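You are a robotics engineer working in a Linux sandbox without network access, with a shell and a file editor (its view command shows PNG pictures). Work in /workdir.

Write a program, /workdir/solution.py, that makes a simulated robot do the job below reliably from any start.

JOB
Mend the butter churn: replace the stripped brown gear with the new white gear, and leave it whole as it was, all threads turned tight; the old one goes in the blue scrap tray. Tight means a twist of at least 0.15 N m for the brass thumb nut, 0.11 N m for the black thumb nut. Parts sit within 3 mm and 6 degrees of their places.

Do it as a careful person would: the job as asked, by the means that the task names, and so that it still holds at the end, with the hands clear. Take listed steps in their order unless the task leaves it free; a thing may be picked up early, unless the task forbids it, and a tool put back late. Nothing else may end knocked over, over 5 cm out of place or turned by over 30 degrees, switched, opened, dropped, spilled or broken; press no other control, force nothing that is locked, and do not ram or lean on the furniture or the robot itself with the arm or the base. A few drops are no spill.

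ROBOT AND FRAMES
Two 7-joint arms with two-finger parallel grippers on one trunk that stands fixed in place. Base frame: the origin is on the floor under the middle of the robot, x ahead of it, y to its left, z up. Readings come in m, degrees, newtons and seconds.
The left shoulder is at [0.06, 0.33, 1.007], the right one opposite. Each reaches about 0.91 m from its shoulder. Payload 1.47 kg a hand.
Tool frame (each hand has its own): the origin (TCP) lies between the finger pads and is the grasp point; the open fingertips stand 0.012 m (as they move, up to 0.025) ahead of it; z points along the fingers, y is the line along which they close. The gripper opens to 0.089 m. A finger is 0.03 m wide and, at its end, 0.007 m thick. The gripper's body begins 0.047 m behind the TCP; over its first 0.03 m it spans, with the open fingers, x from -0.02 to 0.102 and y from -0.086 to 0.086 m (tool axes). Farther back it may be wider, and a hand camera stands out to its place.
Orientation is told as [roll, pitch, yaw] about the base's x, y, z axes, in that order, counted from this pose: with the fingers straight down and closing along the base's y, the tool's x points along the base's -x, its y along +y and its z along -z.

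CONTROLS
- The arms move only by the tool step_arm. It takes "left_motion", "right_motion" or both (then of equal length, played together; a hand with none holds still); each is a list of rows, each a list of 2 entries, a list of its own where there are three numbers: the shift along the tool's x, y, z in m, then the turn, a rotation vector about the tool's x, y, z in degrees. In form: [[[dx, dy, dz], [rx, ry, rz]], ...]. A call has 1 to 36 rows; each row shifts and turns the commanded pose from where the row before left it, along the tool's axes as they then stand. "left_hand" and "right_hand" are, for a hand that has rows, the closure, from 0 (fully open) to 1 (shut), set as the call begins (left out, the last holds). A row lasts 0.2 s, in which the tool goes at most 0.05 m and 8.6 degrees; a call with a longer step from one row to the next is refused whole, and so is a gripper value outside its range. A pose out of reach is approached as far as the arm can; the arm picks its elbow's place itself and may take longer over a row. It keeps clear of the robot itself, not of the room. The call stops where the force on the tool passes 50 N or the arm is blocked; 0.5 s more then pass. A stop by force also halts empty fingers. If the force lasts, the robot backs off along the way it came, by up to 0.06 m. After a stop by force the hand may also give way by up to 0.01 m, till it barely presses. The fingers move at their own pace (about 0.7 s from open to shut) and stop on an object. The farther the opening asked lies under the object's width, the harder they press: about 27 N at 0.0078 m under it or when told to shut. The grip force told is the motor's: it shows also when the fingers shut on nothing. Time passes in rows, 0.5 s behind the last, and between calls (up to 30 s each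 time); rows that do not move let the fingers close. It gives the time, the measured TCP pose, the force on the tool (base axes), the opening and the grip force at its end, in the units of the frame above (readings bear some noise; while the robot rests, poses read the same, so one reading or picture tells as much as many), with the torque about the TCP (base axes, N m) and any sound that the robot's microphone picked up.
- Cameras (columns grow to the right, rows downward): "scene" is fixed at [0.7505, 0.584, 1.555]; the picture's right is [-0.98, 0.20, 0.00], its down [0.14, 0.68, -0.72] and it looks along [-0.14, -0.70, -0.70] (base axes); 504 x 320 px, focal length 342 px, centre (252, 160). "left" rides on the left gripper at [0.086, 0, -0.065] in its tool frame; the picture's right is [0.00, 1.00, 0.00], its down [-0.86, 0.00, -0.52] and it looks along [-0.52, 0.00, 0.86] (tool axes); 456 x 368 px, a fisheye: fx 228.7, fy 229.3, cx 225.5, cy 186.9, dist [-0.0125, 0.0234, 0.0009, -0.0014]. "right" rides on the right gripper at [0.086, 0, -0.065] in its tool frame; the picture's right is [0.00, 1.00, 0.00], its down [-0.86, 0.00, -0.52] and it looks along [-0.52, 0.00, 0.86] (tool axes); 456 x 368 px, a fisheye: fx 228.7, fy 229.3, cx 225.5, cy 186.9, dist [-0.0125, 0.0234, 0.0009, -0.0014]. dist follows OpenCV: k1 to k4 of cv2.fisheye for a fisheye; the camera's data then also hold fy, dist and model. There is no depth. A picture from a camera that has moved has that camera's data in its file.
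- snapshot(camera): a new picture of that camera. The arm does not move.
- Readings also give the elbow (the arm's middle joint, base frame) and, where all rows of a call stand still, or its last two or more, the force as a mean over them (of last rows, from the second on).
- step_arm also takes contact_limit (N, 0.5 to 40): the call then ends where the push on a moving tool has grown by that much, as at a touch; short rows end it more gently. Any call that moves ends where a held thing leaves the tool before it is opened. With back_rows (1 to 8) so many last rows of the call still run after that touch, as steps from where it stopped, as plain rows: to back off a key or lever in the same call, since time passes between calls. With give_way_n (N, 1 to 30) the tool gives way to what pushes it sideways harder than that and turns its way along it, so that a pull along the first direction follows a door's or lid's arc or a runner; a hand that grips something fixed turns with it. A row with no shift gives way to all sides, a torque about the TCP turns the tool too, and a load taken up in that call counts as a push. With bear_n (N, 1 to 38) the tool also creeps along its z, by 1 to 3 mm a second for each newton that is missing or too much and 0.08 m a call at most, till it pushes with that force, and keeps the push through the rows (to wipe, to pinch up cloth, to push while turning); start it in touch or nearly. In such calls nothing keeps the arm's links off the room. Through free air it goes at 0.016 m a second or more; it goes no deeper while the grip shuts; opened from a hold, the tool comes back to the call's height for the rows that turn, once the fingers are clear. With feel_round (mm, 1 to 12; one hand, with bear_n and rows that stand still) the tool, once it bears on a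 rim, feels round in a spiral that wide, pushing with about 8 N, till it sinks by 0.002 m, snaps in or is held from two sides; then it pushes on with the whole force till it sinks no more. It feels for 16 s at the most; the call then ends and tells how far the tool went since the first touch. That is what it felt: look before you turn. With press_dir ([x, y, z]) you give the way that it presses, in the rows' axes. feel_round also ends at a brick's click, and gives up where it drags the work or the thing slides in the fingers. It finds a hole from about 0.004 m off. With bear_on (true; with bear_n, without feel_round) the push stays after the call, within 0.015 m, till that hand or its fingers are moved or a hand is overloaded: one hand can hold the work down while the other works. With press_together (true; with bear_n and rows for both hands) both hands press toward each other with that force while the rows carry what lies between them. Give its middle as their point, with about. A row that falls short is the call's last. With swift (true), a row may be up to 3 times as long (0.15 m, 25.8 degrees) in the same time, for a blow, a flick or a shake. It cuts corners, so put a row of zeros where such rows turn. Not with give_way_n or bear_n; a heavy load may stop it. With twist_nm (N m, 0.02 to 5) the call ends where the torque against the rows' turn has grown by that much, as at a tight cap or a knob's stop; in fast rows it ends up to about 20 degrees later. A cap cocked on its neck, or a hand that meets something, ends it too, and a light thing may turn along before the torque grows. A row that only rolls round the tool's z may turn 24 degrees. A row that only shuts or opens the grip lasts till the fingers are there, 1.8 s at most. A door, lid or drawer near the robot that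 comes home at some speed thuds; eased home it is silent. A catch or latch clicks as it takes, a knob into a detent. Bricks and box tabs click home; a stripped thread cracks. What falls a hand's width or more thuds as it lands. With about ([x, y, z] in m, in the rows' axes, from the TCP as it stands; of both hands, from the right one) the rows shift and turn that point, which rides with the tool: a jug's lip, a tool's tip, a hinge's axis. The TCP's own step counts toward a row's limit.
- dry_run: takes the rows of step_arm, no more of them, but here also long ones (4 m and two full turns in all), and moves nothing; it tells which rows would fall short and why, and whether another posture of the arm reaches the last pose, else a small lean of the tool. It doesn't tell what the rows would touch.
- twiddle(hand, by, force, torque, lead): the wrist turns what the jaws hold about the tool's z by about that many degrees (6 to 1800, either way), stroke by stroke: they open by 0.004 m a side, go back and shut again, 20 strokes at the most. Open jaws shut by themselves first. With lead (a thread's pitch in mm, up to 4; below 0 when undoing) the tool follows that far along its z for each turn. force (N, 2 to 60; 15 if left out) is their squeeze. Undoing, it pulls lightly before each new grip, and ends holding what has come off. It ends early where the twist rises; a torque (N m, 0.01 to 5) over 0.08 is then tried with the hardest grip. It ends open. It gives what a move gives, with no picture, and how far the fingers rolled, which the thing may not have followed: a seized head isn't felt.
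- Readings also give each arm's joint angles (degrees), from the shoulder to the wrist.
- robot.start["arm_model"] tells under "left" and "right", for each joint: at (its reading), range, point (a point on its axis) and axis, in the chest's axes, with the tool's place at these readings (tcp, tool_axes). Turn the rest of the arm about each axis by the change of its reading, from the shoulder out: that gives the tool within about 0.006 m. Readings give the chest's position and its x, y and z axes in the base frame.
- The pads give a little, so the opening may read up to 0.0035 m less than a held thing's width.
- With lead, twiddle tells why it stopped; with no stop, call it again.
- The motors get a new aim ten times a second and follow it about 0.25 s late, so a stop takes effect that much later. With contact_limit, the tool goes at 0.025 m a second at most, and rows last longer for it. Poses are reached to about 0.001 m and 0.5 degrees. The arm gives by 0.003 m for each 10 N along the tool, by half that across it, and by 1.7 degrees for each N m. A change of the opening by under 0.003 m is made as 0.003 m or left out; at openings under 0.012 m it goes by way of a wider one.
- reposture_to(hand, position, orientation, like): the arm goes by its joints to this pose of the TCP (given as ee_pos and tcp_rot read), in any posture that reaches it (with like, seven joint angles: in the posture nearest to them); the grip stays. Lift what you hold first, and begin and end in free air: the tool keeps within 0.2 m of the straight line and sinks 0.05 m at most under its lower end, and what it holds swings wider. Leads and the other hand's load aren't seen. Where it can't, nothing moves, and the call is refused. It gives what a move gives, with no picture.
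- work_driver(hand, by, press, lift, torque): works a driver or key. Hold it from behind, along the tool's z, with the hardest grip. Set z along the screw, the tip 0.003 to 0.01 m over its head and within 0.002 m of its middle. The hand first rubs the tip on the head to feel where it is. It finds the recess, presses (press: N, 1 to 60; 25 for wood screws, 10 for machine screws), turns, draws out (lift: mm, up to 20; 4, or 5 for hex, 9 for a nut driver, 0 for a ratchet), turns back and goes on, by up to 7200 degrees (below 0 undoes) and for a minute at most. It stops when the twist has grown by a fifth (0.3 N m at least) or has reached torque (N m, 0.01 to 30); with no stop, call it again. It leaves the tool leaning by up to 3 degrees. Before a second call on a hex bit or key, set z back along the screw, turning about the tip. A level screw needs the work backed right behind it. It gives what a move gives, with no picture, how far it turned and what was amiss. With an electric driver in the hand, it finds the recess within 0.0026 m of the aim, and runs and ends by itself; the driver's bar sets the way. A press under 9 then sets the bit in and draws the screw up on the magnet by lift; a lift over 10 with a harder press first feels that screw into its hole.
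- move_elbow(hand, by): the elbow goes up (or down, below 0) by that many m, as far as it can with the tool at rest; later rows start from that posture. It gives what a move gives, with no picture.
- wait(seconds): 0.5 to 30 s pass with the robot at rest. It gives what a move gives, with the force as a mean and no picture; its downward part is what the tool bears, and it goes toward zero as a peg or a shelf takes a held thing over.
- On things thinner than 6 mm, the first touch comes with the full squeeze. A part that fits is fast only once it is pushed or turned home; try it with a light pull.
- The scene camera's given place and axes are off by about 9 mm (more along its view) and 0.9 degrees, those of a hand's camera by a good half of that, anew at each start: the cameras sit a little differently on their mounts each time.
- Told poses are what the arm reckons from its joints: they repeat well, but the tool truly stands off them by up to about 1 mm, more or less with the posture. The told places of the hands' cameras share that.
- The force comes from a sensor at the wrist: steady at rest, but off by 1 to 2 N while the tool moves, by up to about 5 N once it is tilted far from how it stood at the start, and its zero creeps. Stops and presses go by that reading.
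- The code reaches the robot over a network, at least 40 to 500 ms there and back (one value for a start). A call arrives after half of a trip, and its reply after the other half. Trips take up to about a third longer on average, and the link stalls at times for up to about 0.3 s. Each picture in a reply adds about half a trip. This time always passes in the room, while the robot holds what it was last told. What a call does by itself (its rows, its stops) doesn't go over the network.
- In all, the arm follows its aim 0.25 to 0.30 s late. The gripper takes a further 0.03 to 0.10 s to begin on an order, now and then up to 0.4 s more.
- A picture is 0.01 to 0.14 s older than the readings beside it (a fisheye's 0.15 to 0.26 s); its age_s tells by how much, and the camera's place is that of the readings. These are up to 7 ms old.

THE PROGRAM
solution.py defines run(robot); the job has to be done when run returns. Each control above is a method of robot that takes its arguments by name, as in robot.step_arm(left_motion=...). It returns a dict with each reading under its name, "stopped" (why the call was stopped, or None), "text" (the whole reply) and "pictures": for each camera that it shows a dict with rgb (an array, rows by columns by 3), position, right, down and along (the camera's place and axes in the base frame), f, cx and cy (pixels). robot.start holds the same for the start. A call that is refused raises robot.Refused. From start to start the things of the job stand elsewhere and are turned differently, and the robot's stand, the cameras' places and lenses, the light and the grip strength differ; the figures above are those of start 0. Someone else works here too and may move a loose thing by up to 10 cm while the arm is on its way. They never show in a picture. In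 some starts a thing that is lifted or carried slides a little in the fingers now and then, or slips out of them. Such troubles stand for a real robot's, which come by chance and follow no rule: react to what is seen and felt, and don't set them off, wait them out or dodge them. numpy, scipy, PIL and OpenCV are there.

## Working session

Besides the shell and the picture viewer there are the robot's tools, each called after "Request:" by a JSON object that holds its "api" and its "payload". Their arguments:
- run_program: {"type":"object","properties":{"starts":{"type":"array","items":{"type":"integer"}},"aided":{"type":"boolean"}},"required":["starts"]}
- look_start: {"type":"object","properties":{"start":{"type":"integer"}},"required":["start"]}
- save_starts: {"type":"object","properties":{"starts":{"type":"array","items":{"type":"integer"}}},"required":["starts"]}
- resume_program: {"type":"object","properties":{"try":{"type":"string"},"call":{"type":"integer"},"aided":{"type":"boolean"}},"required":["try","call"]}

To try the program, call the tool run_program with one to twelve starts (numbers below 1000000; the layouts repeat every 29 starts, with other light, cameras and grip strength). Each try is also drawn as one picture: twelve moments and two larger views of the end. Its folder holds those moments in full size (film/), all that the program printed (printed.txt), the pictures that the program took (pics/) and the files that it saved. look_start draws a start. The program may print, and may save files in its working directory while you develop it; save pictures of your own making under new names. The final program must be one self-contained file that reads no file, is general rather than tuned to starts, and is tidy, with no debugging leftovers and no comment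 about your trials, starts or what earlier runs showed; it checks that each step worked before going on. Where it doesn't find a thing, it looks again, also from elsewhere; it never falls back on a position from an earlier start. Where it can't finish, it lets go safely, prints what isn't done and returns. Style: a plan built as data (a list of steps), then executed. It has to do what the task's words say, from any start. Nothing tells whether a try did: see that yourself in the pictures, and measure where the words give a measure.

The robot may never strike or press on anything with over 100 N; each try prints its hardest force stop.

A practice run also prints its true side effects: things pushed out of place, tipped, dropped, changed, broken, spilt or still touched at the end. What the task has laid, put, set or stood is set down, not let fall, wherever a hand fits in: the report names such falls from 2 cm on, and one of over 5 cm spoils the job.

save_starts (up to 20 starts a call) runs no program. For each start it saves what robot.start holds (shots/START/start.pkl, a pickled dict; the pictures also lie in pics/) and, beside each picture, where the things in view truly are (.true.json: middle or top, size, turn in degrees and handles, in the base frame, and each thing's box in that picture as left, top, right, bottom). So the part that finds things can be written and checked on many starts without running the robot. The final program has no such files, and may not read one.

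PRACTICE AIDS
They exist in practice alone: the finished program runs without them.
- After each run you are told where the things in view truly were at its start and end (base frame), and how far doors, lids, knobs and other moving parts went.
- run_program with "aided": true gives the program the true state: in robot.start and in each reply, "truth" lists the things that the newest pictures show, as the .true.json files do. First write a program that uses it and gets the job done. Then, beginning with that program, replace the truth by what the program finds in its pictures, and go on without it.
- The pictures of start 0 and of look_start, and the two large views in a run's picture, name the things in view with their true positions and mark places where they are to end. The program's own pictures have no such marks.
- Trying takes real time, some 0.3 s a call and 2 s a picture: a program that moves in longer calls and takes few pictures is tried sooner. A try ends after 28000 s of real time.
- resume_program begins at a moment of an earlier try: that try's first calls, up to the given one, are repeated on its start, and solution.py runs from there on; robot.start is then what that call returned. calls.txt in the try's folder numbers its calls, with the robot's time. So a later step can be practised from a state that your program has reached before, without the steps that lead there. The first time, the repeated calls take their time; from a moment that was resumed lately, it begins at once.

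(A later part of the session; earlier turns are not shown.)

```bash
cd /workdir && cat src/f_eyes.py src/h_run.py; sed -n 1,200p src/g_job.py
```

```text
# ---------------------------------------------------------------- finding the things

SURVEY = [(0.57, -0.33, 30.0), (0.57, -0.11, 30.0), (0.57, 0.11, 30.0),     # x, y and tilt of the right hand
          (0.68, 0.02, 40.0), (0.70, -0.18, 40.0), (0.70, -0.34, 40.0), (0.48, -0.2, 30.0)]
SEEN = 0.42             # the least score of a thing that is there
STANDING = 0.87         # and of one that stands on its foot, seen from close by


class Scout:
    """Moves the hands through free air and keeps the things' places up to date."""

    def __init__(self, robot):
        self.robot, self.things = robot, make_things()
        self.churn, self.tray = self.things["churn"], self.things["tray"]
        self.cover, self.crank = self.things["cover"], self.things["crank"]
        self.left, self.right = Hand(robot, "left"), Hand(robot, "right")
        self.room, self.upright = Room(self.things), Grip(self.right)
        self.crank_turn, self.overviews = 0.0, []

    def check(self, hand, stopped=None):
        """Makes sure that a move went through and that the hand still has its load."""
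        thing = hand.held
        if thing and abs(hand.opening - thing.width) > 0.005:
            hand.give_up("lost")
            hand.grip(wide_for(thing))
            hand.feel(0.03, 5, step=0.005)
            raise Trouble(f"the {thing.name} has slipped out of the {hand.side} hand")
        if stopped:
            raise Trouble(f"the {hand.side} hand was stopped: {stopped}")

    def go(self, hand, goal, opening=None, ignore=(), settle=0):
        if not hand.held and hand.reading("grip_force") > 5:
            hand.grip(hand.opening + 0.02)
        other = self.left if hand is self.right else self.right
        if goal is not hand.rest and norm(other.aim[:3] - other.rest[:3]) > 0.01:
            self.go(other, other.rest)
        path = self.room.route(hand, goal, max(hand.opening, opening or 0.0), ignore)
        if path is None:
            raise Trouble(f"the {hand.side} hand has no clear way")
        self.check(hand, hand.move(*path, opening=opening, settle=settle))

    def snap(self, hand):
        return View(self.robot.snapshot(camera=hand.side)["pictures"][hand.side], hand.mount, free_view(hand))

    def marks(self, thing):
        if thing is not self.churn:
            return thing.marks
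        nuts = [Mark(cylinder(nut.width, nut.seat[1], nut.seat[1] + nut.height, nut.seat[0]), nut.marks[0].colour, 0.2, "")
                for nut in self.things.values() if nut.pitch and nut.where == "churn"]
        return Mark(COVERED if self.cover.where == "churn" else HOUSING, "red", 0.9, "far"), *nuts

    def seat_of(self, thing):
        turn = self.crank_turn if thing is self.crank else 0.0
        return np.r_[point_of(self.churn.place, *thing.seat), self.churn.place[3] + turn]

    def note(self, thing, place):
        """Notes a thing's place, and that of what it carries."""
        for other in self.things.values():
            if thing is self.tray and other.where == "tray":
                other.place[:2] += place[:2] - thing.place[:2]
        thing.place = place
        for other in self.things.values():
            if thing is self.churn and other.where == "churn":
                other.place = self.seat_of(other)

    def spot(self, thing, views, cells, least=SEEN):
        """Looks for a thing on the table in these views; gives its place, or None."""
        bare = [t for t in self.things.values() if t.where == thing.name or t is self.tray and thing.where == "lost"]
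        for view in views:
            view.hide([] if thing is self.churn else self.room.standing([thing, *bare]))
        allowed = True if self.room.inland is None else self.room.read(self.room.inland, cells) > 0
        yaws = [0.0] if thing.round else np.arange(0.0, 180.0 if thing is self.tray else 360.0, 7.5)
        if thing is self.churn and thing.place is not None:
            yaws = thing.place[3] + np.arange(-60.0, 61.0, 7.5)
        score, place = search(views, self.marks(thing), cells, yaws, allowed)
        return place if score > least else None

    def overview(self, index):
        x, y, tilt = SURVEY[index]
        pose = tool_pose(np.array([x, y, self.right.shoulder[2] + 0.14]), 180.0, tilt)
        if self.room.inland is None:
            self.check(self.right, self.right.move(pose, settle=1))
        else:
            self.go(self.right, pose, settle=1)
        return self.snap(self.right)

    def survey(self):
        """Looks over the table for its height and extent, the churn, the tray and the new gear."""
        views = self.overviews = [self.overview(index) for index in range(3)]

        def agreement(z):
            blue = np.sort([view.plan("blue", grid(MAP_LOW, MAP_HIGH, 0.01, z)) for view in views], 0)
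            return blue[-2].sum() / (blue[-1].sum() + 10)

        self.room.table_z = max(np.arange(0.5, 0.95, 0.01), key=agreement) - TRAY.top / 2
        self.find(self.churn, views)
        place, _ = fit(views, self.marks(self.churn), self.churn.place, free=(0, 1, 2, 3), spans=(8, 5, 3, 2))
        self.room.table_z = place[2]
        self.note(self.churn, place)
        self.read_table()

    def read_table(self):
        self.find(self.tray, self.overviews)
        self.room.map_table(self.overviews)
        self.find(self.things["white gear"], self.overviews)

    def find(self, thing, views=()):
        """Searches the whole table, in the given views and then from more and more viewpoints."""
        views = list(views)
        for index in range(len(views), len(SURVEY) + 1):
            place = self.spot(thing, views, self.room.cells()) if len(views) > 1 else None
            if place is not None:
                return self.note(thing, place)
            views += [self.overview(index)] if index < len(SURVEY) else []
        raise Trouble(f"the {thing.name} is nowhere to be seen")

    def locate(self, hand, thing, yaw=None, height=0.19):
        """Takes a close look at a thing, till it is seen where it was last noted; gives that view."""
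        marks = self.marks(thing)
        for _ in range(4):
            points = placed(np.vstack([mark.solid.shell(0.012) for mark in marks if mark.edge]), thing.place)
            wanted = hand.outward(thing.place) if yaw is None else yaw
            self.go(hand, self.room.viewpoint(hand, thing, points, wanted, height), settle=1)
            view = self.snap(hand)
            place = self.spot(thing, [view], self.round_about(thing, 0.19))
            if place is None:
                self.find(thing)
                continue
            moved = norm(place[:2] - thing.place[:2])
            place, share = fit([view], marks, place, free=(0, 1) if thing.round else (0, 1, 3))
            self.note(thing, place)
            if moved < 0.02 and (share > 0.3 or not hand.calibrated or thing.where == "lost"):
                return view
        raise Trouble(f"the {thing.name} can't be made out")

    def round_about(self, thing, distance):
        return grid(thing.place - distance, thing.place + distance, 0.002, self.room.table_z)

    def lie_of(self, thing):
        """Finds a part that has fallen; tells how it lies and where to take it, unless it stands on its foot."""
        view = self.locate(self.left if thing.place[1] > 0.2 else self.right, thing, height=0.16)
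        if thing.lies and self.spot(thing, [view], self.round_about(thing, 0.12), STANDING) is None:
            ground = self.round_about(thing, max(thing.radius, thing.height) + 0.012)
            return best_lie(view, thing, ground[self.room.read(self.room.inland, ground) > 0.005])
        if thing.pitch and shows_hole(view, thing):
            return Lie(180.0), thing.place
        return None, thing.place

    def in_place(self, hand, thing):
        """Whether the hand's camera, from where it is, sees a thing's outline where it was noted."""
        place, share = fit([self.snap(hand)], thing.marks, thing.place, spans=(12, 6, 3))
        print("in_place", place - thing.place, share)
        return share > 0.3 and norm(place[:2] - thing.place[:2]) < 0.012

    def calibrate(self, hand, thing, free=(0, 1, 3)):
        """Finds how the hand's camera sits on its mount, from several views of one thing."""
        views, places = [], []
        for turn, height in ((0, 0.3), (-80, 0.19), (0, 0.17), (80, 0.19)):
            views.append(self.locate(hand, thing, hand.outward(thing.place) + turn, height))
            places.append(thing.place[:2])
        place, share = fit(views, self.marks(thing), thing.place, free, (16, 10, 6, 3, 1.5, 1.5), calibrate=True)
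        if share < 0.55 or np.ptp(places, axis=0).max() > 0.03:
            hand.mount[:] = 0
            raise Trouble(f"the views of the {thing.name} don't agree")
        self.note(thing, place)
        hand.calibrated = True
        return views
PLAN = [
    ("straighten the arms", Job.get_ready),
    ("survey the table", Job.survey),
    ("measure the churn", Job.take_measure),
    ("take off the black nut", Job.remove, "black nut"),
    ("take off the crank", Job.remove, "crank"),
    ("take off the brass nut", Job.remove, "brass nut"),
    ("take off the cover", Job.remove, "cover"),
    ("put the brown gear in the tray", Job.scrap, "brown gear"),
    ("fit the white gear", Job.install, "white gear"),
    ("stand the churn where it stood", Job.restore_churn),
    ("fit the cover", Job.install, "cover"),
    ("screw on the brass nut", Job.install, "brass nut"),
    ("fit the crank", Job.install, "crank"),
    ("screw on the black nut", Job.install, "black nut"),
    ("point the crank as it was", Job.point_crank),
    ("take the hands away", Job.clear_hands)]
WIND_UP = [
    ("set down what is held", Job.empty_hands),
    ("let go", Job.let_go),
    ("take the hands away", Job.clear_hands)]
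ATTEMPTS = 6


def attempt(job, title, step, *arguments):
    """Tells whether a step went through."""
    try:
        step(job, *arguments)
        return True
    except Exception as trouble:
        print(f"Trouble at '{title}': {trouble}")
        return False


def run(robot):
    job = Job(robot)
    for number, entry in enumerate(PLAN):
        if not any(attempt(job, entry[0], Job.recover) and attempt(job, *entry) for _ in range(ATTEMPTS)):
            for closing in WIND_UP:
                attempt(job, *closing)
            print("Not done:", "; ".join(title for title, *_ in PLAN[number:]))
            return
    print("The churn is mended.")
# ---------------------------------------------------------------- handling things on the table

TILTS = (0.0, 8.0, 16.0, 24.0, 31.0, 38.0, 45.0)
RIGHTING = (-15.0, 60.0)        # the tilts at which a fallen part is picked up and set down
CLEAR = 0.016           # between a carried part and what it passes over
NEEDS = (ROOMY + 0.008, ROOMY, 2 * LEAST_GAP)       # room round a free spot, from the wished to the least


class Handler(Scout):
    """Picks things up and sets them down."""

    def seize(self, hand, thing):
        if "churn" in (thing.name, thing.where):
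            hand.comply(6, opening=0.0)
        else:
            hand.grip(0.0)
        if abs(hand.opening - thing.width) > 0.003:
            self.release(hand, thing)
            raise Trouble(f"the {hand.side} hand has missed the {thing.name}")

    def release(self, hand, thing, back=0.03):
        hand.grip(wide_for(thing))
        self.check(hand, hand.move(backed(hand.aim, back)))

    def come_down(self, hand, thing, pose, distance):
        """Brings the open fingers round a thing."""
        self.go(hand, backed(pose, distance), opening=wide_for(thing), settle=1)
        if hand.move(pose, step=0.005, contact_limit=5, settle=1):
            hand.move(backed(hand.aim, distance))
            raise Trouble(f"something is in the way of the fingers at the {thing.name}")

    def grasp(self, way, thing, need=LEAST_GAP):
        """The pose with which a thing on the table is taken, and the room there."""
        turns = ALL_ROUND if thing.round else self.turns_for(thing) if way == self.upright else np.array([0.0, 180.0])
        return self.room.grasp(way, thing, thing.place, need, turns + (0.0 if thing.round else thing.place[3]))

    def turns_for(self, thing):
        """The hand's yaws against a thing's own with which the wrist can have it on the churn."""
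        seat = self.seat_of(thing)
        return np.array([turn for turn in (0.0, 180.0)
                         if abs(wrap(seat[3] + turn - self.right.outward(seat))) <= WRIST_RANGE + 8])

    def pick(self, way, thing):
        hand = way.hand
        if not hand.calibrated:
            self.calibrate(hand, self.tray)
        pose, _ = self.grasp(way, thing)
        self.locate(hand, thing, None if pose is None else pose[3], 0.16)
        pose, _ = self.grasp(way, thing)
        if pose is None:
            raise Trouble(f"the {hand.side} hand can't get at the {thing.name}")
        self.come_down(hand, thing, pose, min(thing.height, 0.04) + 0.015)
        self.seize(hand, thing)
        if thing.pitch and not way.tilt:
            self.centre(hand, thing)
        hand.take(thing, way)
        hand.hold[1] = 0.0
        self.check(hand, hand.move(shifted(hand.aim, dz=0.025), step=0.0125))

    def centre(self, hand, nut):
        """Centres a nut between the fingers by a second grip across the first, where there is room to turn."""
        for turn in (90, -90, 60, -60):
            goal = shifted(hand.aim, yaw=turn)
            if self.room.access(hand, sampled([hand.aim, goal], 1.0, 10.0), nut).min() > 2 * LEAST_GAP:
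                hand.grip(nut.width + 0.012)
                hand.roll(goal[3])
                self.seize(hand, nut)
                nut.place[:2] = hand.pose[:2]
                return

    def hover_over(self, hand, place, need=LEAST_GAP):
        """The pose that has the held thing a little over a place, if there is room and a way there."""
        pose, _ = self.room.grasp(hand.way, hand.held, place, need)
        if pose is None:
            return None
        pose = shifted(hand.pose_for(place, pose[3]), dz=hand.held.slack + CLEAR)
        return pose if self.room.route(hand, pose, hand.opening) else None

    def put(self, hand, place, where="table"):
        """Sets the held thing down by touch."""
        thing, pose = hand.held, self.hover_over(hand, place)
        if pose is None:
            raise Trouble(f"the {hand.side} hand can't get to the {where}")
        self.go(hand, pose)
        touched = hand.feel(-thing.slack - CLEAR - 0.008, 3, step=0.004)
        self.check(hand)
        rests = touched and hand.held_place[2] < place[2] + thing.slack + 0.002
        if not rests or (where == "tray" and not self.in_place(hand, self.tray)):
            hand.move(shifted(pose, dz=0.01))
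            raise Trouble(f"the {thing.name} doesn't come to rest where it should")
        hand.give_up(where)
        thing.place[2] = place[2]
        self.release(hand, thing, min(thing.height, 0.04) + 0.015)

    def free_spots(self, thing, near, *ways):
        """Spots where all these grips have room for a thing, and that room; roomy ones first."""
        for need, spot in product(NEEDS, self.room.spots(thing, near, ways)):
            if all(self.room.grasp(way, thing, spot, need)[1] for way in ways):
                yield spot, need

    def lay_aside(self, hand, near, *ways):
        """Sets what the hand holds on a free spot, from where its own grip and these others can take it again."""
        for spot, need in self.free_spots(hand.held, near, hand.way, *ways):
            if self.hover_over(hand, spot, need) is not None:
                return self.put(hand, spot)
        raise Trouble(f"there is no room for the {hand.held.name}")

    def ways(self, thing, place=None, need=LEAST_GAP):
        """The grips that can take a thing where it is, or else have it at a place, each with its merit."""
        merits, backs = {}, (0.0, 0.012) if thing.tall else (0.0,)
        for hand, tilt, back in product((self.right, self.left), TILTS, backs):
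            way = Grip(hand, tilt, back)
            _, room = self.grasp(way, thing, need) if place is None else self.room.grasp(way, thing, place, need)
            if room:
                merits[way] = 1000 * room - 0.3 * tilt - 600 * back - 4 * (not hand.calibrated)
        return merits

    def relay(self, thing, firsts, lasts):
        """The best of the shortest chains of grips from the first ones to the last, each sharing a spot with the next."""
        def meet(a, b):
            if (a, b) not in known:
                known[a, b] = any(self.free_spots(thing, thing.place, a, b))
            return known[a, b]

        known, bridges = {}, [[]] + [[Grip(self.right, tilt)] for tilt in TILTS[3::2]]
        ends = sorted(product(firsts, lasts), key=lambda ends: -firsts[ends[0]] - lasts[ends[1]])
        chains = [[a] for a, b in ends if a == b] + [[a, *bridge, b] for bridge in bridges for a, b in ends[:6]]
        for chain in chains:
            if all(map(meet, chain, chain[1:])):
                return chain
        raise Trouble(f"the {thing.name} can't be brought where it has to go")

    def hand_on(self, thing, chain, near):
        """Passes a thing along a chain of grips, by way of the table, till it stands ready for the last one."""
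        for way, following in zip(chain, chain[1:]):
            if thing.where != "hand":
                self.pick(way, thing)
            self.lay_aside(way.hand, near, following)

    def tip_back(self, thing, place):
        """Takes a part that lies with its top toward the place's yaw, and sets it down tipped back by the wrist.

        A part that the hands can't take that way round is only brought nearer.  Tells where it is then.
        """
        size = max(thing.radius, 0.7 * thing.height)
        fallen = Thing(thing.name, (cylinder(2 * size, 0.0, 0.03),), (), True, grip_z=0.028, slack=0.03, place=place)
        hands, across = (self.right, self.left), place[3] + np.array([180.0, 168.0, 192.0])
        plans = [(Grip(hand, tilt), across, 0.035, RIGHTING[1]) for tilt in (RIGHTING[0], 0.0) for hand in hands]
        plans += [(Grip(hand, tilt), ALL_ROUND, min(2 * size, 0.06), tilt) for tilt in TILTS for hand in hands]
        for way, yaws, fallen.width, last_tilt in plans:
            hand, (pose, _) = way.hand, self.room.grasp(way, fallen, place, LEAST_GAP, yaws)
            if pose is not None:
                break
        else:
            raise Trouble(f"the {thing.name} lies out of reach")
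        self.come_down(hand, fallen, pose, 0.05)
        if hand.grip(0.0) < 0.008:
            raise Trouble(f"the {hand.side} hand has missed the {thing.name}")
        fallen.width = hand.opening
        hand.take(fallen, Grip(hand, last_tilt))
        self.check(hand, hand.move(shifted(hand.aim, dz=0.04), step=0.0125))
        self.lay_aside(hand, place, *([self.upright] if hand is self.right else []))
        return fallen.place


# ---------------------------------------------------------------- the job

CHURN_MOVES = sorted(product((0.0, -0.04), (0.0, -0.05, 0.05), (0.0,), (0.0, -30.0, 30.0, -55.0, 55.0)),
                     key=lambda move: norm(move[:2]) + abs(move[3]) / 800)
THREAD_TURNS = 6.0      # from a nut's first catch to its seat
ASTRIDE = 0.012         # an opening that has room for the post
STROKE_RATE = 9.5       # degrees a row; slow enough for the hand to give way, so that the churn stands still


class Job(Handler):
    """The steps of the repair.  Each can be begun again after trouble, from the state that the things are in."""

    def __init__(self, robot):
        super().__init__(robot)
        self.churn_home, self.crank_home = None, 0.0

    def get_ready(self):
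        for hand in (self.left, self.right):
            hand.straighten()

    def take_measure(self):
        """Calibrates the right camera on the churn, and feels the churn's height."""
        views = self.calibrate(self.right, self.churn, free=(0, 1, 2, 3))
        place = self.churn.place + [0, 0, self.feel_top(self.things["black nut"], 0.02), 0]
        self.room.table_z = place[2]
        self.note(self.churn, fit(views, self.marks(self.churn), place, spans=(3, 1.5, 1.5), calibrate=True)[0])
        self.read_table()
        self.read_crank()
        self.crank_home = self.crank_turn

    def feel_top(self, thing, doubt=0.012):
        """Touches a part on the churn with the fingertips, astride its post; tells how far it is above its seat."""
        hand = self.right
        top = point_of(self.seat_of(thing), *thing.face) + tips_ahead(ASTRIDE) * UP
        pose = tool_pose(top + doubt * UP, hand.wrist_yaw(top, hand.aim[3]))
```

```bash
cd /workdir && sed -n 200,560p src/g_job.py; cat dev/logtail.py dev/droptail.py dev/resume.py
```

```text
        pose = tool_pose(top + doubt * UP, hand.wrist_yaw(top, hand.aim[3]))
        self.go(hand, pose, ignore=[thing], settle=1)
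        hand.grip(ASTRIDE)
        touched = hand.feel(-2 * doubt, 2.5, step=0.0015)
        above = hand.pose[2] - top[2]
        hand.move(pose)
        if not touched:
            raise Trouble(f"the {thing.name} isn't felt")
        return above

    def read_crank(self):
        """Notes which way the crank points on the churn, from a view in which it lies across."""
        middle = self.right.outward(self.churn.place)
        view = self.locate(self.right, self.churn, middle + wrap(self.crank.place[3] + 90 - middle, 180.0))
        seat, marks = self.seat_of(self.crank), self.crank.marks
        cells = grid(seat - 0.1, seat + 0.1, 0.002, seat[2])
        _, place = search([view], marks, cells, np.arange(0.0, 360.0, 5.0), norm(cells - seat[:3]) < 0.002)
        place, _ = fit([view], marks, np.r_[seat[:3], place[3]], free=(3,))
        self.crank_turn = wrap(place[3] - self.churn.place[3])
        self.note(self.churn, self.churn.place)

    def seat_pose(self, thing, yaw, above=0.0):
        position = point_of(self.seat_of(thing), z=thing.grip_z + above)
        return tool_pose(position, self.right.wrist_yaw(position, yaw))

    # ------------------------------------------------------------ taking apart

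    def remove(self, name):
        thing = self.things[name]
        if thing.where == "churn":
            self.take_off(thing)
        for hand in (self.right, self.left):
            if hand.held is thing:
                self.lay_aside(hand, self.churn.place + [-0.03, -0.17, 0.0, 0.0])

    def scrap(self, name):
        """Takes a gear off the churn and stands it in the tray, by way of the table where the tray is far."""
        gear = self.things[name]
        if gear.where == "tray":
            return
        holder = self.left if self.left.held else self.right
        if gear.where == "hand":
            self.locate(holder, self.tray, height=0.22)
        firsts = {"churn": {self.upright: 0}, "hand": {holder.way: 0}}.get(gear.where) or self.ways(gear)
        chain = self.relay(gear, firsts, self.ways(gear, self.tray_floor()))
        hand = chain[-1].hand
        if gear.where == "churn":
            if len(chain) == 1:
                self.locate(hand, self.tray, height=0.22)
            self.take_off(gear)
        self.hand_on(gear, chain, self.tray.place)
        if gear.where == "table":
            if hand.calibrated:
                self.locate(hand, self.tray, height=0.22)
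            self.pick(chain[-1], gear)
        self.put(hand, self.tray_floor(), "tray")

    def tray_floor(self):
        return self.tray.place + [0.0, 0.0, TRAY_FLOOR, 0.0]

    def take_off(self, thing):
        hand = self.right
        if thing is self.crank:
            self.read_crank()
        else:
            self.locate(hand, self.churn)
        seat = self.seat_of(thing)
        above = max(self.feel_top(thing), 0.0) if thing.pitch else 0.0
        yaw = hand.outward(seat) - 65.0 * bool(thing.pitch) if thing.round else seat[3] + self.turns_for(thing)[0]
        self.come_down(hand, thing, self.seat_pose(thing, yaw, above), min(thing.height, 0.035) + 0.004)
        self.seize(hand, thing)
        if thing.pitch:
            self.unscrew(thing, above / thing.pitch)
        thing.place[2] = hand.pose[2] - thing.grip_z
        hand.take(thing, self.upright)
        start = hand.aim
        stuck = hand.feel(seat[2] + thing.lift + CLEAR - thing.place[2], 8, step=0.005)
        self.check(hand)
        if stuck:
            hand.move(start, step=0.005, contact_limit=8)
            hand.give_up("churn")
            self.release(hand, thing)
            raise Trouble(f"the {thing.name} doesn't come off")

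    # ------------------------------------------------------------ threads

    def follow(self, nut):
        """Corrects a nut's place along the line on which the fingers have centred on it."""
        pose = self.right.pose
        line = heading(pose[3] + 90.0)
        nut.place[:3] += line * dot(pose[:3] - nut.place[:3], line)

    def regrip(self, nut, yaw, turns):
        """Takes a new hold of a nut that is so many turns from its seat; tells the wrist's twist without it."""
        hand = self.right
        self.follow(nut)
        nut.place[2] = self.seat_of(nut)[2] + max(turns, 0.0) * nut.pitch
        hand.grip(nut.width + 0.012)
        hand.aim = hand.pose
        hand.move(np.r_[hand.aim[:2], nut.place[2] + nut.grip_z + 0.001, hand.aim[3:]])
        hand.roll(yaw)
        hand.move(tool_pose(point_of(nut.place, z=nut.grip_z + 0.001), yaw), settle=2)
        idle = hand.reading("ft_torque")[2]
        self.seize(hand, nut)
        self.follow(nut)
        return idle

    def on_thread(self):
        """Tugs lightly at the nut in the hand."""
        hand, start = self.right, self.right.aim
        fast = hand.feel(0.01, 3.5, step=0.0007)
        if fast:
            hand.move(start)
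        return fast

    def unscrew(self, nut, turns):
        hand = self.right
        middle = hand.outward(hand.aim)
        while turns < 2 * THREAD_TURNS:
            self.regrip(nut, middle - WRIST_RANGE, turns)
            hand.roll(middle + WRIST_RANGE, STROKE_RATE, 3, give_way_n=1)
            turns += WRIST_RANGE / 180
            if turns > THREAD_TURNS - 1.5 and not self.on_thread():
                return
        self.release(hand, nut)
        raise Trouble(f"the {nut.name} doesn't come off its thread")

    def start_thread(self, nut):
        """Turns the held nut under a light push till its thread has caught."""
        hand = self.right
        middle, start = hand.outward(hand.aim), hand.aim
        for _ in range(3):
            cocked = hand.roll(middle - WRIST_RANGE, STROKE_RATE, 3, give_way_n=1, bear_n=4, twist_nm=0.08)
            self.check(hand)
            if not cocked and self.on_thread():
                return
            hand.roll(middle + WRIST_RANGE, STROKE_RATE, 3, give_way_n=1)
        hand.feel(start[2] + 0.012 - hand.aim[2], 8)
        raise Trouble(f"the {nut.name} doesn't catch its thread")

    def screw_down(self, nut):
        hand, turns = self.right, THREAD_TURNS - WRIST_RANGE / 180
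        middle = hand.outward(hand.aim)
        while turns > -4:
            self.regrip(nut, middle + WRIST_RANGE, turns)
            seated = hand.roll(middle - WRIST_RANGE, STROKE_RATE, 3, give_way_n=1, twist_nm=0.08)
            turns -= WRIST_RANGE / 180
            if seated and self.tighten(nut, self.regrip(nut, middle + 60, turns)):
                return
        self.release(hand, nut)
        raise Trouble(f"the {nut.name} doesn't get tight")

    def tighten(self, nut, idle):
        """Turns on in small steps till the wrist reads well over the twist asked for; tells whether it got there.

        The hand bears down, so that the churn neither slides nor rocks, as long as the fingertips stay clear of it.
        """
        hand, twists, lowest = self.right, [0.0, 0.0], self.right.aim[2] - 0.0025
        while len(twists) < 15 and min(twists[-2:]) < nut.tight + 0.045 and hand.aim[2] > lowest:
            hand.roll(hand.aim[3] - 4, rate=2, settle=2, give_way_n=3, bear_n=4)
            twists.append(hand.reading("ft_torque")[2] - idle)
        hand.comply(4)
        print("twists", np.array(twists))
        return sorted(twists)[-2] >= nut.tight + 0.025

    # ------------------------------------------------------------ putting together

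    def install(self, name):
        thing, hand = self.things[name], self.right
        self.remove(name)
        if thing is self.crank:
            self.square_gear()
        if self.cover.where != "churn":
            self.make_way(thing)
        if not self.grasp(self.upright, thing, 2 * LEAST_GAP)[1]:
            self.hand_on(thing, self.relay(thing, self.ways(thing), {self.upright: 0}), thing.place)
        seat = self.seat_of(thing)
        self.locate(hand, self.churn, hand.outward(seat) + 45.0 * bool(thing.pitch) if thing.round
                    else seat[3] + self.turns_for(thing)[0])
        self.pick(self.upright, thing)
        self.insert(thing)
        if thing.pitch:
            self.start_thread(thing)
            hand.give_up("churn")
            self.screw_down(thing)
        else:
            hand.comply(8, bear_n=6)
            hand.give_up("churn")
        self.note(self.churn, self.churn.place + np.r_[thing.place[:2] - self.seat_of(thing)[:2], 0.0, 0.0])
        self.release(hand, thing, min(thing.height, 0.025) + 0.014)
        above = self.feel_top(thing)
        print("above", name, round(above * 1000, 1))
        if above > 0.002:
            raise Trouble(f"the {thing.name} isn't down on its seat")

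    def insert(self, thing):
        """Lowers the held thing into its seat.  Where it stands on the post, the likeliest other place is tried.

        After a near miss the hole's lead-in nudges the hand toward the right place.
        """
        hand, seat = self.right, self.seat_of(thing)
        yaw = hand.outward(seat) + WRIST_RANGE * bool(thing.pitch) if thing.round else seat[3] - hand.hold[3]
        home = hand.pose_for(seat, hand.wrist_yaw(seat, yaw))
        self.go(hand, shifted(home, dz=thing.lift + CLEAR), settle=2)
        force, play, nudge = (3, 0.0006, 0.9) if thing.pitch else (9, 0.001, 0.5)
        offsets = grid([-0.005] * 2, [0.0051] * 2, 0.0001)[..., :2]
        belief = prior = bell(norm(offsets), 0.0014)
        top = thing.lift
        for _ in range(12):
            tried, idle = hand.pose[:2] - home[:2], hand.reading("force")[:2]
            touched = hand.feel(home[2] - 0.011 - hand.aim[2], force, step=0.002 if thing.pitch else 0.004)
            self.check(hand)
            height = hand.pose[2] - home[2]
            if not touched or height < -0.004:
                break
            if height < (top - 0.0025 if thing.pitch else thing.slack):
                return
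            if height > top + 0.002:        # it has slid in the fingers: it may have been in the hole before
                top, belief = height, prior
            miss = norm(offsets - tried)
            lead_in = nudge * unit(offsets - tried) * ramp(miss, 0.0021, 0.0015)[..., None]
            agreement = bell(norm(hand.reading("force")[:2] - idle - lead_in), 0.35)
            belief = belief * (0.05 + ramp(miss, 0.7 * play, 1.4 * play)) * (0.1 + agreement)
            chance = ndimage.gaussian_filter(belief, 0.6 * play / 0.0001)
            offset = offsets[np.unravel_index(np.argmax(chance), chance.shape)]
            self.check(hand, hand.move(shifted(home, *tried, dz=top + 0.005), step=0.01))
            self.check(hand, hand.move(shifted(home, *offset, dz=top + 0.005), settle=2))
        hand.feel(home[2] + top + CLEAR - hand.aim[2], 8, step=0.005)
        raise Trouble(f"the {thing.name} doesn't go on")

    def square_gear(self):
        """Turns the gear's square so that its flats lie as the crank's will."""
        hand, gear = self.right, self.things["white gear"]
        self.locate(hand, self.churn)
        self.crank_turn = self.crank_home
        seat = self.seat_of(gear)
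        yaw = hand.outward(seat) + wrap(self.seat_of(self.crank)[3] - hand.outward(seat), 90.0)
        pose = tool_pose(point_of(seat, z=SQUARE.bottom + 0.002 + tips_ahead(SQUARE.width)), yaw)
        self.come_down(hand, gear, pose, 0.03)
        if hand.grip(0.0) > SQUARE.width + 0.0015:
            hand.grip(0.032)
            hand.roll(yaw + 40)
            hand.grip(0.0)
            hand.roll(yaw, rate=10)
        flat = abs(hand.opening - SQUARE.width) < 0.0015
        self.release(hand, gear)
        if not flat:
            raise Trouble("the fingers don't find the flats of the gear")

    def point_crank(self):
        """Turns the crank back by its hub if it no longer points as it did."""
        hand, crank = self.right, self.crank
        for _ in range(3):
            self.read_crank()
            off = wrap(self.crank_turn - self.crank_home)
            print("! crank", round(off, 1))
            if abs(off) < 4:
                return
            self.come_down(hand, crank, self.seat_pose(crank, crank.place[3] + self.turns_for(crank)[0]), 0.04)
            self.seize(hand, crank)
            hand.roll(hand.aim[3] - off, STROKE_RATE, 3, give_way_n=1, twist_nm=0.1)
            self.release(hand, crank, 0.04)
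        raise Trouble("the crank doesn't point as it did")

    # ------------------------------------------------------------ moving the churn

    def make_way(self, thing):
        """Moves the open churn as little as will do, if it keeps the hands from a thing."""
        churn, start = self.churn, self.churn.place
        if self.grasp(self.upright, thing, 2 * LEAST_GAP)[1] or self.ways(thing, need=ROOMY):
            return
        for place in start + CHURN_MOVES[1:]:
            churn.place = place
            helps = self.churn_fits() and self.ways(thing, need=ROOMY)
            churn.place = start
            if helps:
                self.churn_home = start if self.churn_home is None else self.churn_home
                return self.shift_churn(place)

    def churn_fits(self):
        """Whether the churn stands free on the table where it is noted, with its post in reach."""
        points = placed(self.churn.shell(0.01), self.churn.place)
        others = [thing for thing in self.room.standing([self.churn]) if thing.where != "churn"]
        over_post = self.seat_pose(self.things["black nut"], 180.0, 0.025)
        return (self.room.read(self.room.inland, points).min() > 0.01
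                and all(other.distance(points).min() > MARGIN for other in others)
                and self.right.limbs(over_post[None])[0][0] > 0)

    def shift_churn(self, place):
        """Lifts the open churn by its housing, just clear of the table, and stands it at a place close by."""
        hand, churn = self.right, self.churn
        self.locate(hand, churn)
        move = np.r_[place[:3] - churn.place[:3], wrap(place[3] - churn.place[3])]
        yaw = hand.outward(place) + wrap(place[3] - move[3] / 2 - hand.outward(place), 180.0) - move[3] / 2
        self.come_down(hand, churn, tool_pose(point_of(churn.place, z=churn.grip_z), yaw), 0.05)
        self.seize(hand, churn)
        start, end = hand.aim, shifted(hand.aim, *move)
        stopped = hand.move(shifted(start, dz=0.009), shifted(end, dz=0.009), end, step=0.003, turn=3.0)
        self.note(churn, churn.place + (hand.aim - start)[:4] * [1, 1, 0, 1])
        self.release(hand, churn, 0.05)
        self.check(hand, stopped)

    def restore_churn(self):
        if self.churn_home is not None:
            self.shift_churn(self.churn_home)

    # ------------------------------------------------------------ after trouble, and at the end

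    def recover(self):
        """Looks for what has slipped out of a hand."""
        for thing in self.things.values():
            if thing.where == "lost":
                self.retrieve(thing)

    def retrieve(self, thing):
        """Takes a part that has dropped back onto its seat; one that has fallen further is stood on its foot."""
        if norm(thing.place[:2] - self.seat_of(thing)[:2]) < 0.006:
            thing.where = "churn"
            self.note(self.churn, self.churn.place)
            with suppress(Trouble):
                return self.take_off(thing)
        thing.where, thing.place[2], top = "lost", self.room.table_z, 0.0
        for _ in range(6):
            lie, place = self.lie_of(thing)
            in_tray = self.tray.distance(place[:3] + TRAY_FLOOR * UP) < 0 and thing.name == "brown gear"
            if lie is None or in_tray:
                thing.where = "tray" if in_tray else "table"
                return
            if thing.pitch:     # both ends look alike, so it is tipped on the way that it was tipped before
                place[3] = top + wrap(place[3] - top, 180.0) * (lie.tip < 180)
            thing.place = self.tip_back(thing, place)
            top = thing.place[3]
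        raise Trouble(f"the {thing.name} can't be stood up")

    def empty_hands(self):
        for hand in (self.left, self.right):
            if hand.held:
                self.lay_aside(hand, hand.aim)

    def let_go(self):
        """Lowers what a hand still holds till it rests on something, and opens the fingers."""
        for hand in (self.left, self.right):
            if hand.held:
                hand.feel(self.room.table_z - 0.01 - hand.held_place[2], 3, step=0.005)
                hand.give_up("table")
            hand.grip(min(hand.opening + 0.02, FULL_OPENING))
            hand.feel(0.03, 5, step=0.005)

    def clear_hands(self):
        for hand in (self.left, self.right):
            self.go(hand, hand.rest)
# ---- development only: logging
import pickle, sys, time, traceback, builtins, copy
_LOG, _TXT = [], open("trace.txt", "w")
_say = builtins.print
def print(*a):
    _TXT.write(" ".join(map(str, a)) + "\n"); _TXT.flush()
    if str(a[0]).startswith(("Trouble", "Not done", "The churn", "!")): _say(*a)
np.set_printoptions(precision=4, suppress=True, linewidth=220)
_NAMES = {"white gear": "new white gear", "brown gear": "stripped brown gear", "cover": "gear cover", "crank": "churn crank", "brass nut": "brass thumb nut", "black nut": "black thumb nut", "tray": "blue scrap tray", "churn": "butter churn"}
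_JOB = []
class _Spy:
    def __init__(self, robot): self._r, self.start, self.Refused, self.n, self.t = robot, robot.start, robot.Refused, _N0, 0
    def __getattr__(self, name):
        def call(**k):
            r = getattr(self._r, name)(**k); self.n += 1
            side = k.get("hand") or ("left" if "left_motion" in k else "right")
            who = [f.name for f in traceback.extract_stack()[:-1] if f.filename.endswith("solution.py") and not f.name.startswith(("_", "<", "run", "play"))]
            if "time" in r:
                self.t = r["time"]; g = lambda n: np.array(r.get(f"{side}_{n}", []))
                opts = {a: b for a, b in k.items() if "motion" not in a and a not in ("like", "position", "orientation")}
                rows = len(k.get(side + "_motion", []))
                extra = [l for l in r["text"].split("\n") if "sound" in l or "heard" in l]
                print(f"#{self.n} t{self.t:.0f} {side[0]} {'>'.join(who[-3:])} {rows}r {opts} p{g('ee_pos')} r{g('tcp_rot')} F{g('force')} T{g('ft_torque')} w{g('gripper_width')} j3 {g('joint angles')[2]}", (r["stopped"] or "")[:70], *extra)
            else:
                job = _JOB[0]; hand = getattr(job, k["camera"])
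                _LOG.append(dict(n=self.n, who=who, side=hand.side, pic=r["pictures"][hand.side], truth=r.get("truth") or [], pose=hand.pose, opening=hand.opening, mount=hand.mount.copy(), held=hand.held and hand.held.name, hold=copy.copy(hand.hold), free=free_view(hand), table_z=job.room.table_z,
                                 things={n: (t.where, copy.copy(t.place)) for n, t in job.things.items()}))
                print(f"#{self.n} snap {len(_LOG) - 1} {'>'.join(who[-4:])}", *[f"[{t['name'].split()[-2][:5]}{t['name'].split()[-1][:1]} {t['centre']} {t.get('yaw', 0):.0f} {t.get('tilt')}]".replace(", ", " ") for t in _LOG[-1]["truth"] if "centre" in t and t['name'] in _NAMES.values()])
            return r
        return call
_note = Scout.note
def _noting(self, thing, place):
    if place is not thing.place: print("   note", thing.name, place)
    return _note(self, thing, place)
Scout.note = _noting
_search, _fit = search, fit
def search(*a, **k):
    r = _search(*a, **k); print("   search", round(float(r[0]), 2), r[1]); return r
def fit(*a, **k):
    r = _fit(*a, **k); print("   fit", round(r[1], 2), r[0], a[0][0].mount if k.get("calibrate") else ""); return r
_init = Scout.__init__
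def _initing(self, robot): _JOB.append(self); _init(self, robot)
Scout.__init__ = _initing
_run = run
def run(robot):
    spy = _Spy(robot)
    try:
        _run(spy)
    finally:
        job = _JOB[0]
        pickle.dump(dict(log=_LOG, start={k: v for k, v in robot.start.items() if k != "pictures"}), open("log.pkl", "wb"))
# checkpoints at the start of each step
_CKPT = {}
def _state(job):
    def hand(h): return {k: (v.name if isinstance(v, Thing) else None if isinstance(v, Grip) else copy.deepcopy(v)) for k, v in vars(h).items() if k not in ("robot", "reply")} | {"reply": {k: v for k, v in h.reply.items() if k not in ("pictures", "truth", "arm_model")}}
    simple = lambda o: {k: copy.deepcopy(v) for k, v in vars(o).items() if isinstance(v, (int, float, bool, np.ndarray, np.floating, type(None)))}
    return dict(job=simple(job), room=simple(job.room), things={n: {"where": t.where, **simple(t)} for n, t in job.things.items()}, left=hand(job.left), right=hand(job.right))
def _wrapped(i, step):
    def _f(job, *a):
        _CKPT.setdefault(i, (job.robot.n, _state(job))); pickle.dump(_CKPT, open("ckpt.pkl", "wb"))
        print(f"== step {i} {step.__name__} {a}")
        return getattr(Job, step.__name__)(job, *a)
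    return _f
PLAN = [(t, _wrapped(i, s), *a) for i, (t, s, *a) in enumerate(PLAN)]
_N0 = 0
def attempt(job, title, step, *arguments):
    try:
        step(job, *arguments)
        return True
    except Exception as trouble:
        print(f"Trouble at '{title}': {trouble}")
        if not isinstance(trouble, Trouble): print("! " + traceback.format_exc()[-700:])
        return False
# ---- development only: lets things fall on the way
_RNG, _P, _DROPS = np.random.default_rng(int(time.time())), 0.4, {}
_go = Scout.go
def _dropping(self, hand, goal, opening=None, ignore=(), settle=0):
    thing = hand.held
    if thing and thing.name != "cover" and _DROPS.get(thing.name, 0) < 2 and _RNG.random() < _P and norm(goal[:3] - hand.aim[:3]) > 0.08:
        path = self.room.route(hand, goal, hand.opening, ignore)
        poses = sampled([hand.aim, *path], 0.01, 4.0)
        k = _RNG.integers(1, len(poses) - 1)
        hand.move(*poses[:k:3], poses[k])
        at = hand.held_place
        hand.move(poses[min(k + 5, len(poses) - 1)], opening=thing.width + 0.007)
        hand.grip(0.0)
        _DROPS[thing.name] = _DROPS.get(thing.name, 0) + 1
        self.robot._r.wait(seconds=2); self.robot.n += 2
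        t = [t for t in self.robot._r.snapshot(camera="scene").get("truth") or [] if t["name"] == _NAMES[thing.name]]
        print("! drop", thing.name, "from", at[:3].round(3), "off seat", round(float(norm(at[:2] - self.seat_of(thing)[:2])), 3), "to", t and (t[0]["centre"], t[0].get("tilt")))
        self.check(hand)
    _go(self, hand, goal, opening, ignore, settle)
Scout.go = _dropping
ATTEMPTS = 4
"""usage: resume.py RUNDIR STEP [LAST] -> writes /tmp/res.py (tail), prints the call to resume at"""
import sys, pickle, base64, zlib, numpy as np
run, step = sys.argv[1], int(sys.argv[2]); last = int(sys.argv[3]) + 1 if len(sys.argv) > 3 else 99
n, state = pickle.load(open(f"/workdir/runs/{run}/ckpt.pkl", "rb"))[step]
start = pickle.load(open(f"/workdir/runs/{run}/log.pkl", "rb"))["start"]
for k in ("inland", "open"):
    if state["room"].get(k) is not None: state["room"][k] = state["room"][k].astype(np.float32)
blob = base64.b64encode(zlib.compress(pickle.dumps((state, {k: start[k] for k in ("arm_model", "chest position")})))).decode()
open("/tmp/res.py", "w").write(f'''
import base64, zlib
_S, _START = pickle.loads(zlib.decompress(base64.b64decode("{blob}")))
_N0 = {n}
PLAN = PLAN[{step}:{last}]
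_init2 = Scout.__init__
def _resuming(self, robot):
    robot.start = {{**_S["left"]["reply"], **_S["right"]["reply"], **robot.start, **_START}}
    _init2(self, robot)
    vars(self).update(_S["job"]); vars(self.room).update(_S["room"])
    for n, s in _S["things"].items():
        for k in ("where", "place"): setattr(self.things[n], k, s[k])
    for side in ("left", "right"):
        h = getattr(self, side); vars(h).update(_S[side]); h.held = h.held and self.things[h.held]
Scout.__init__ = _resuming
''')
print("resume at call", n)
```

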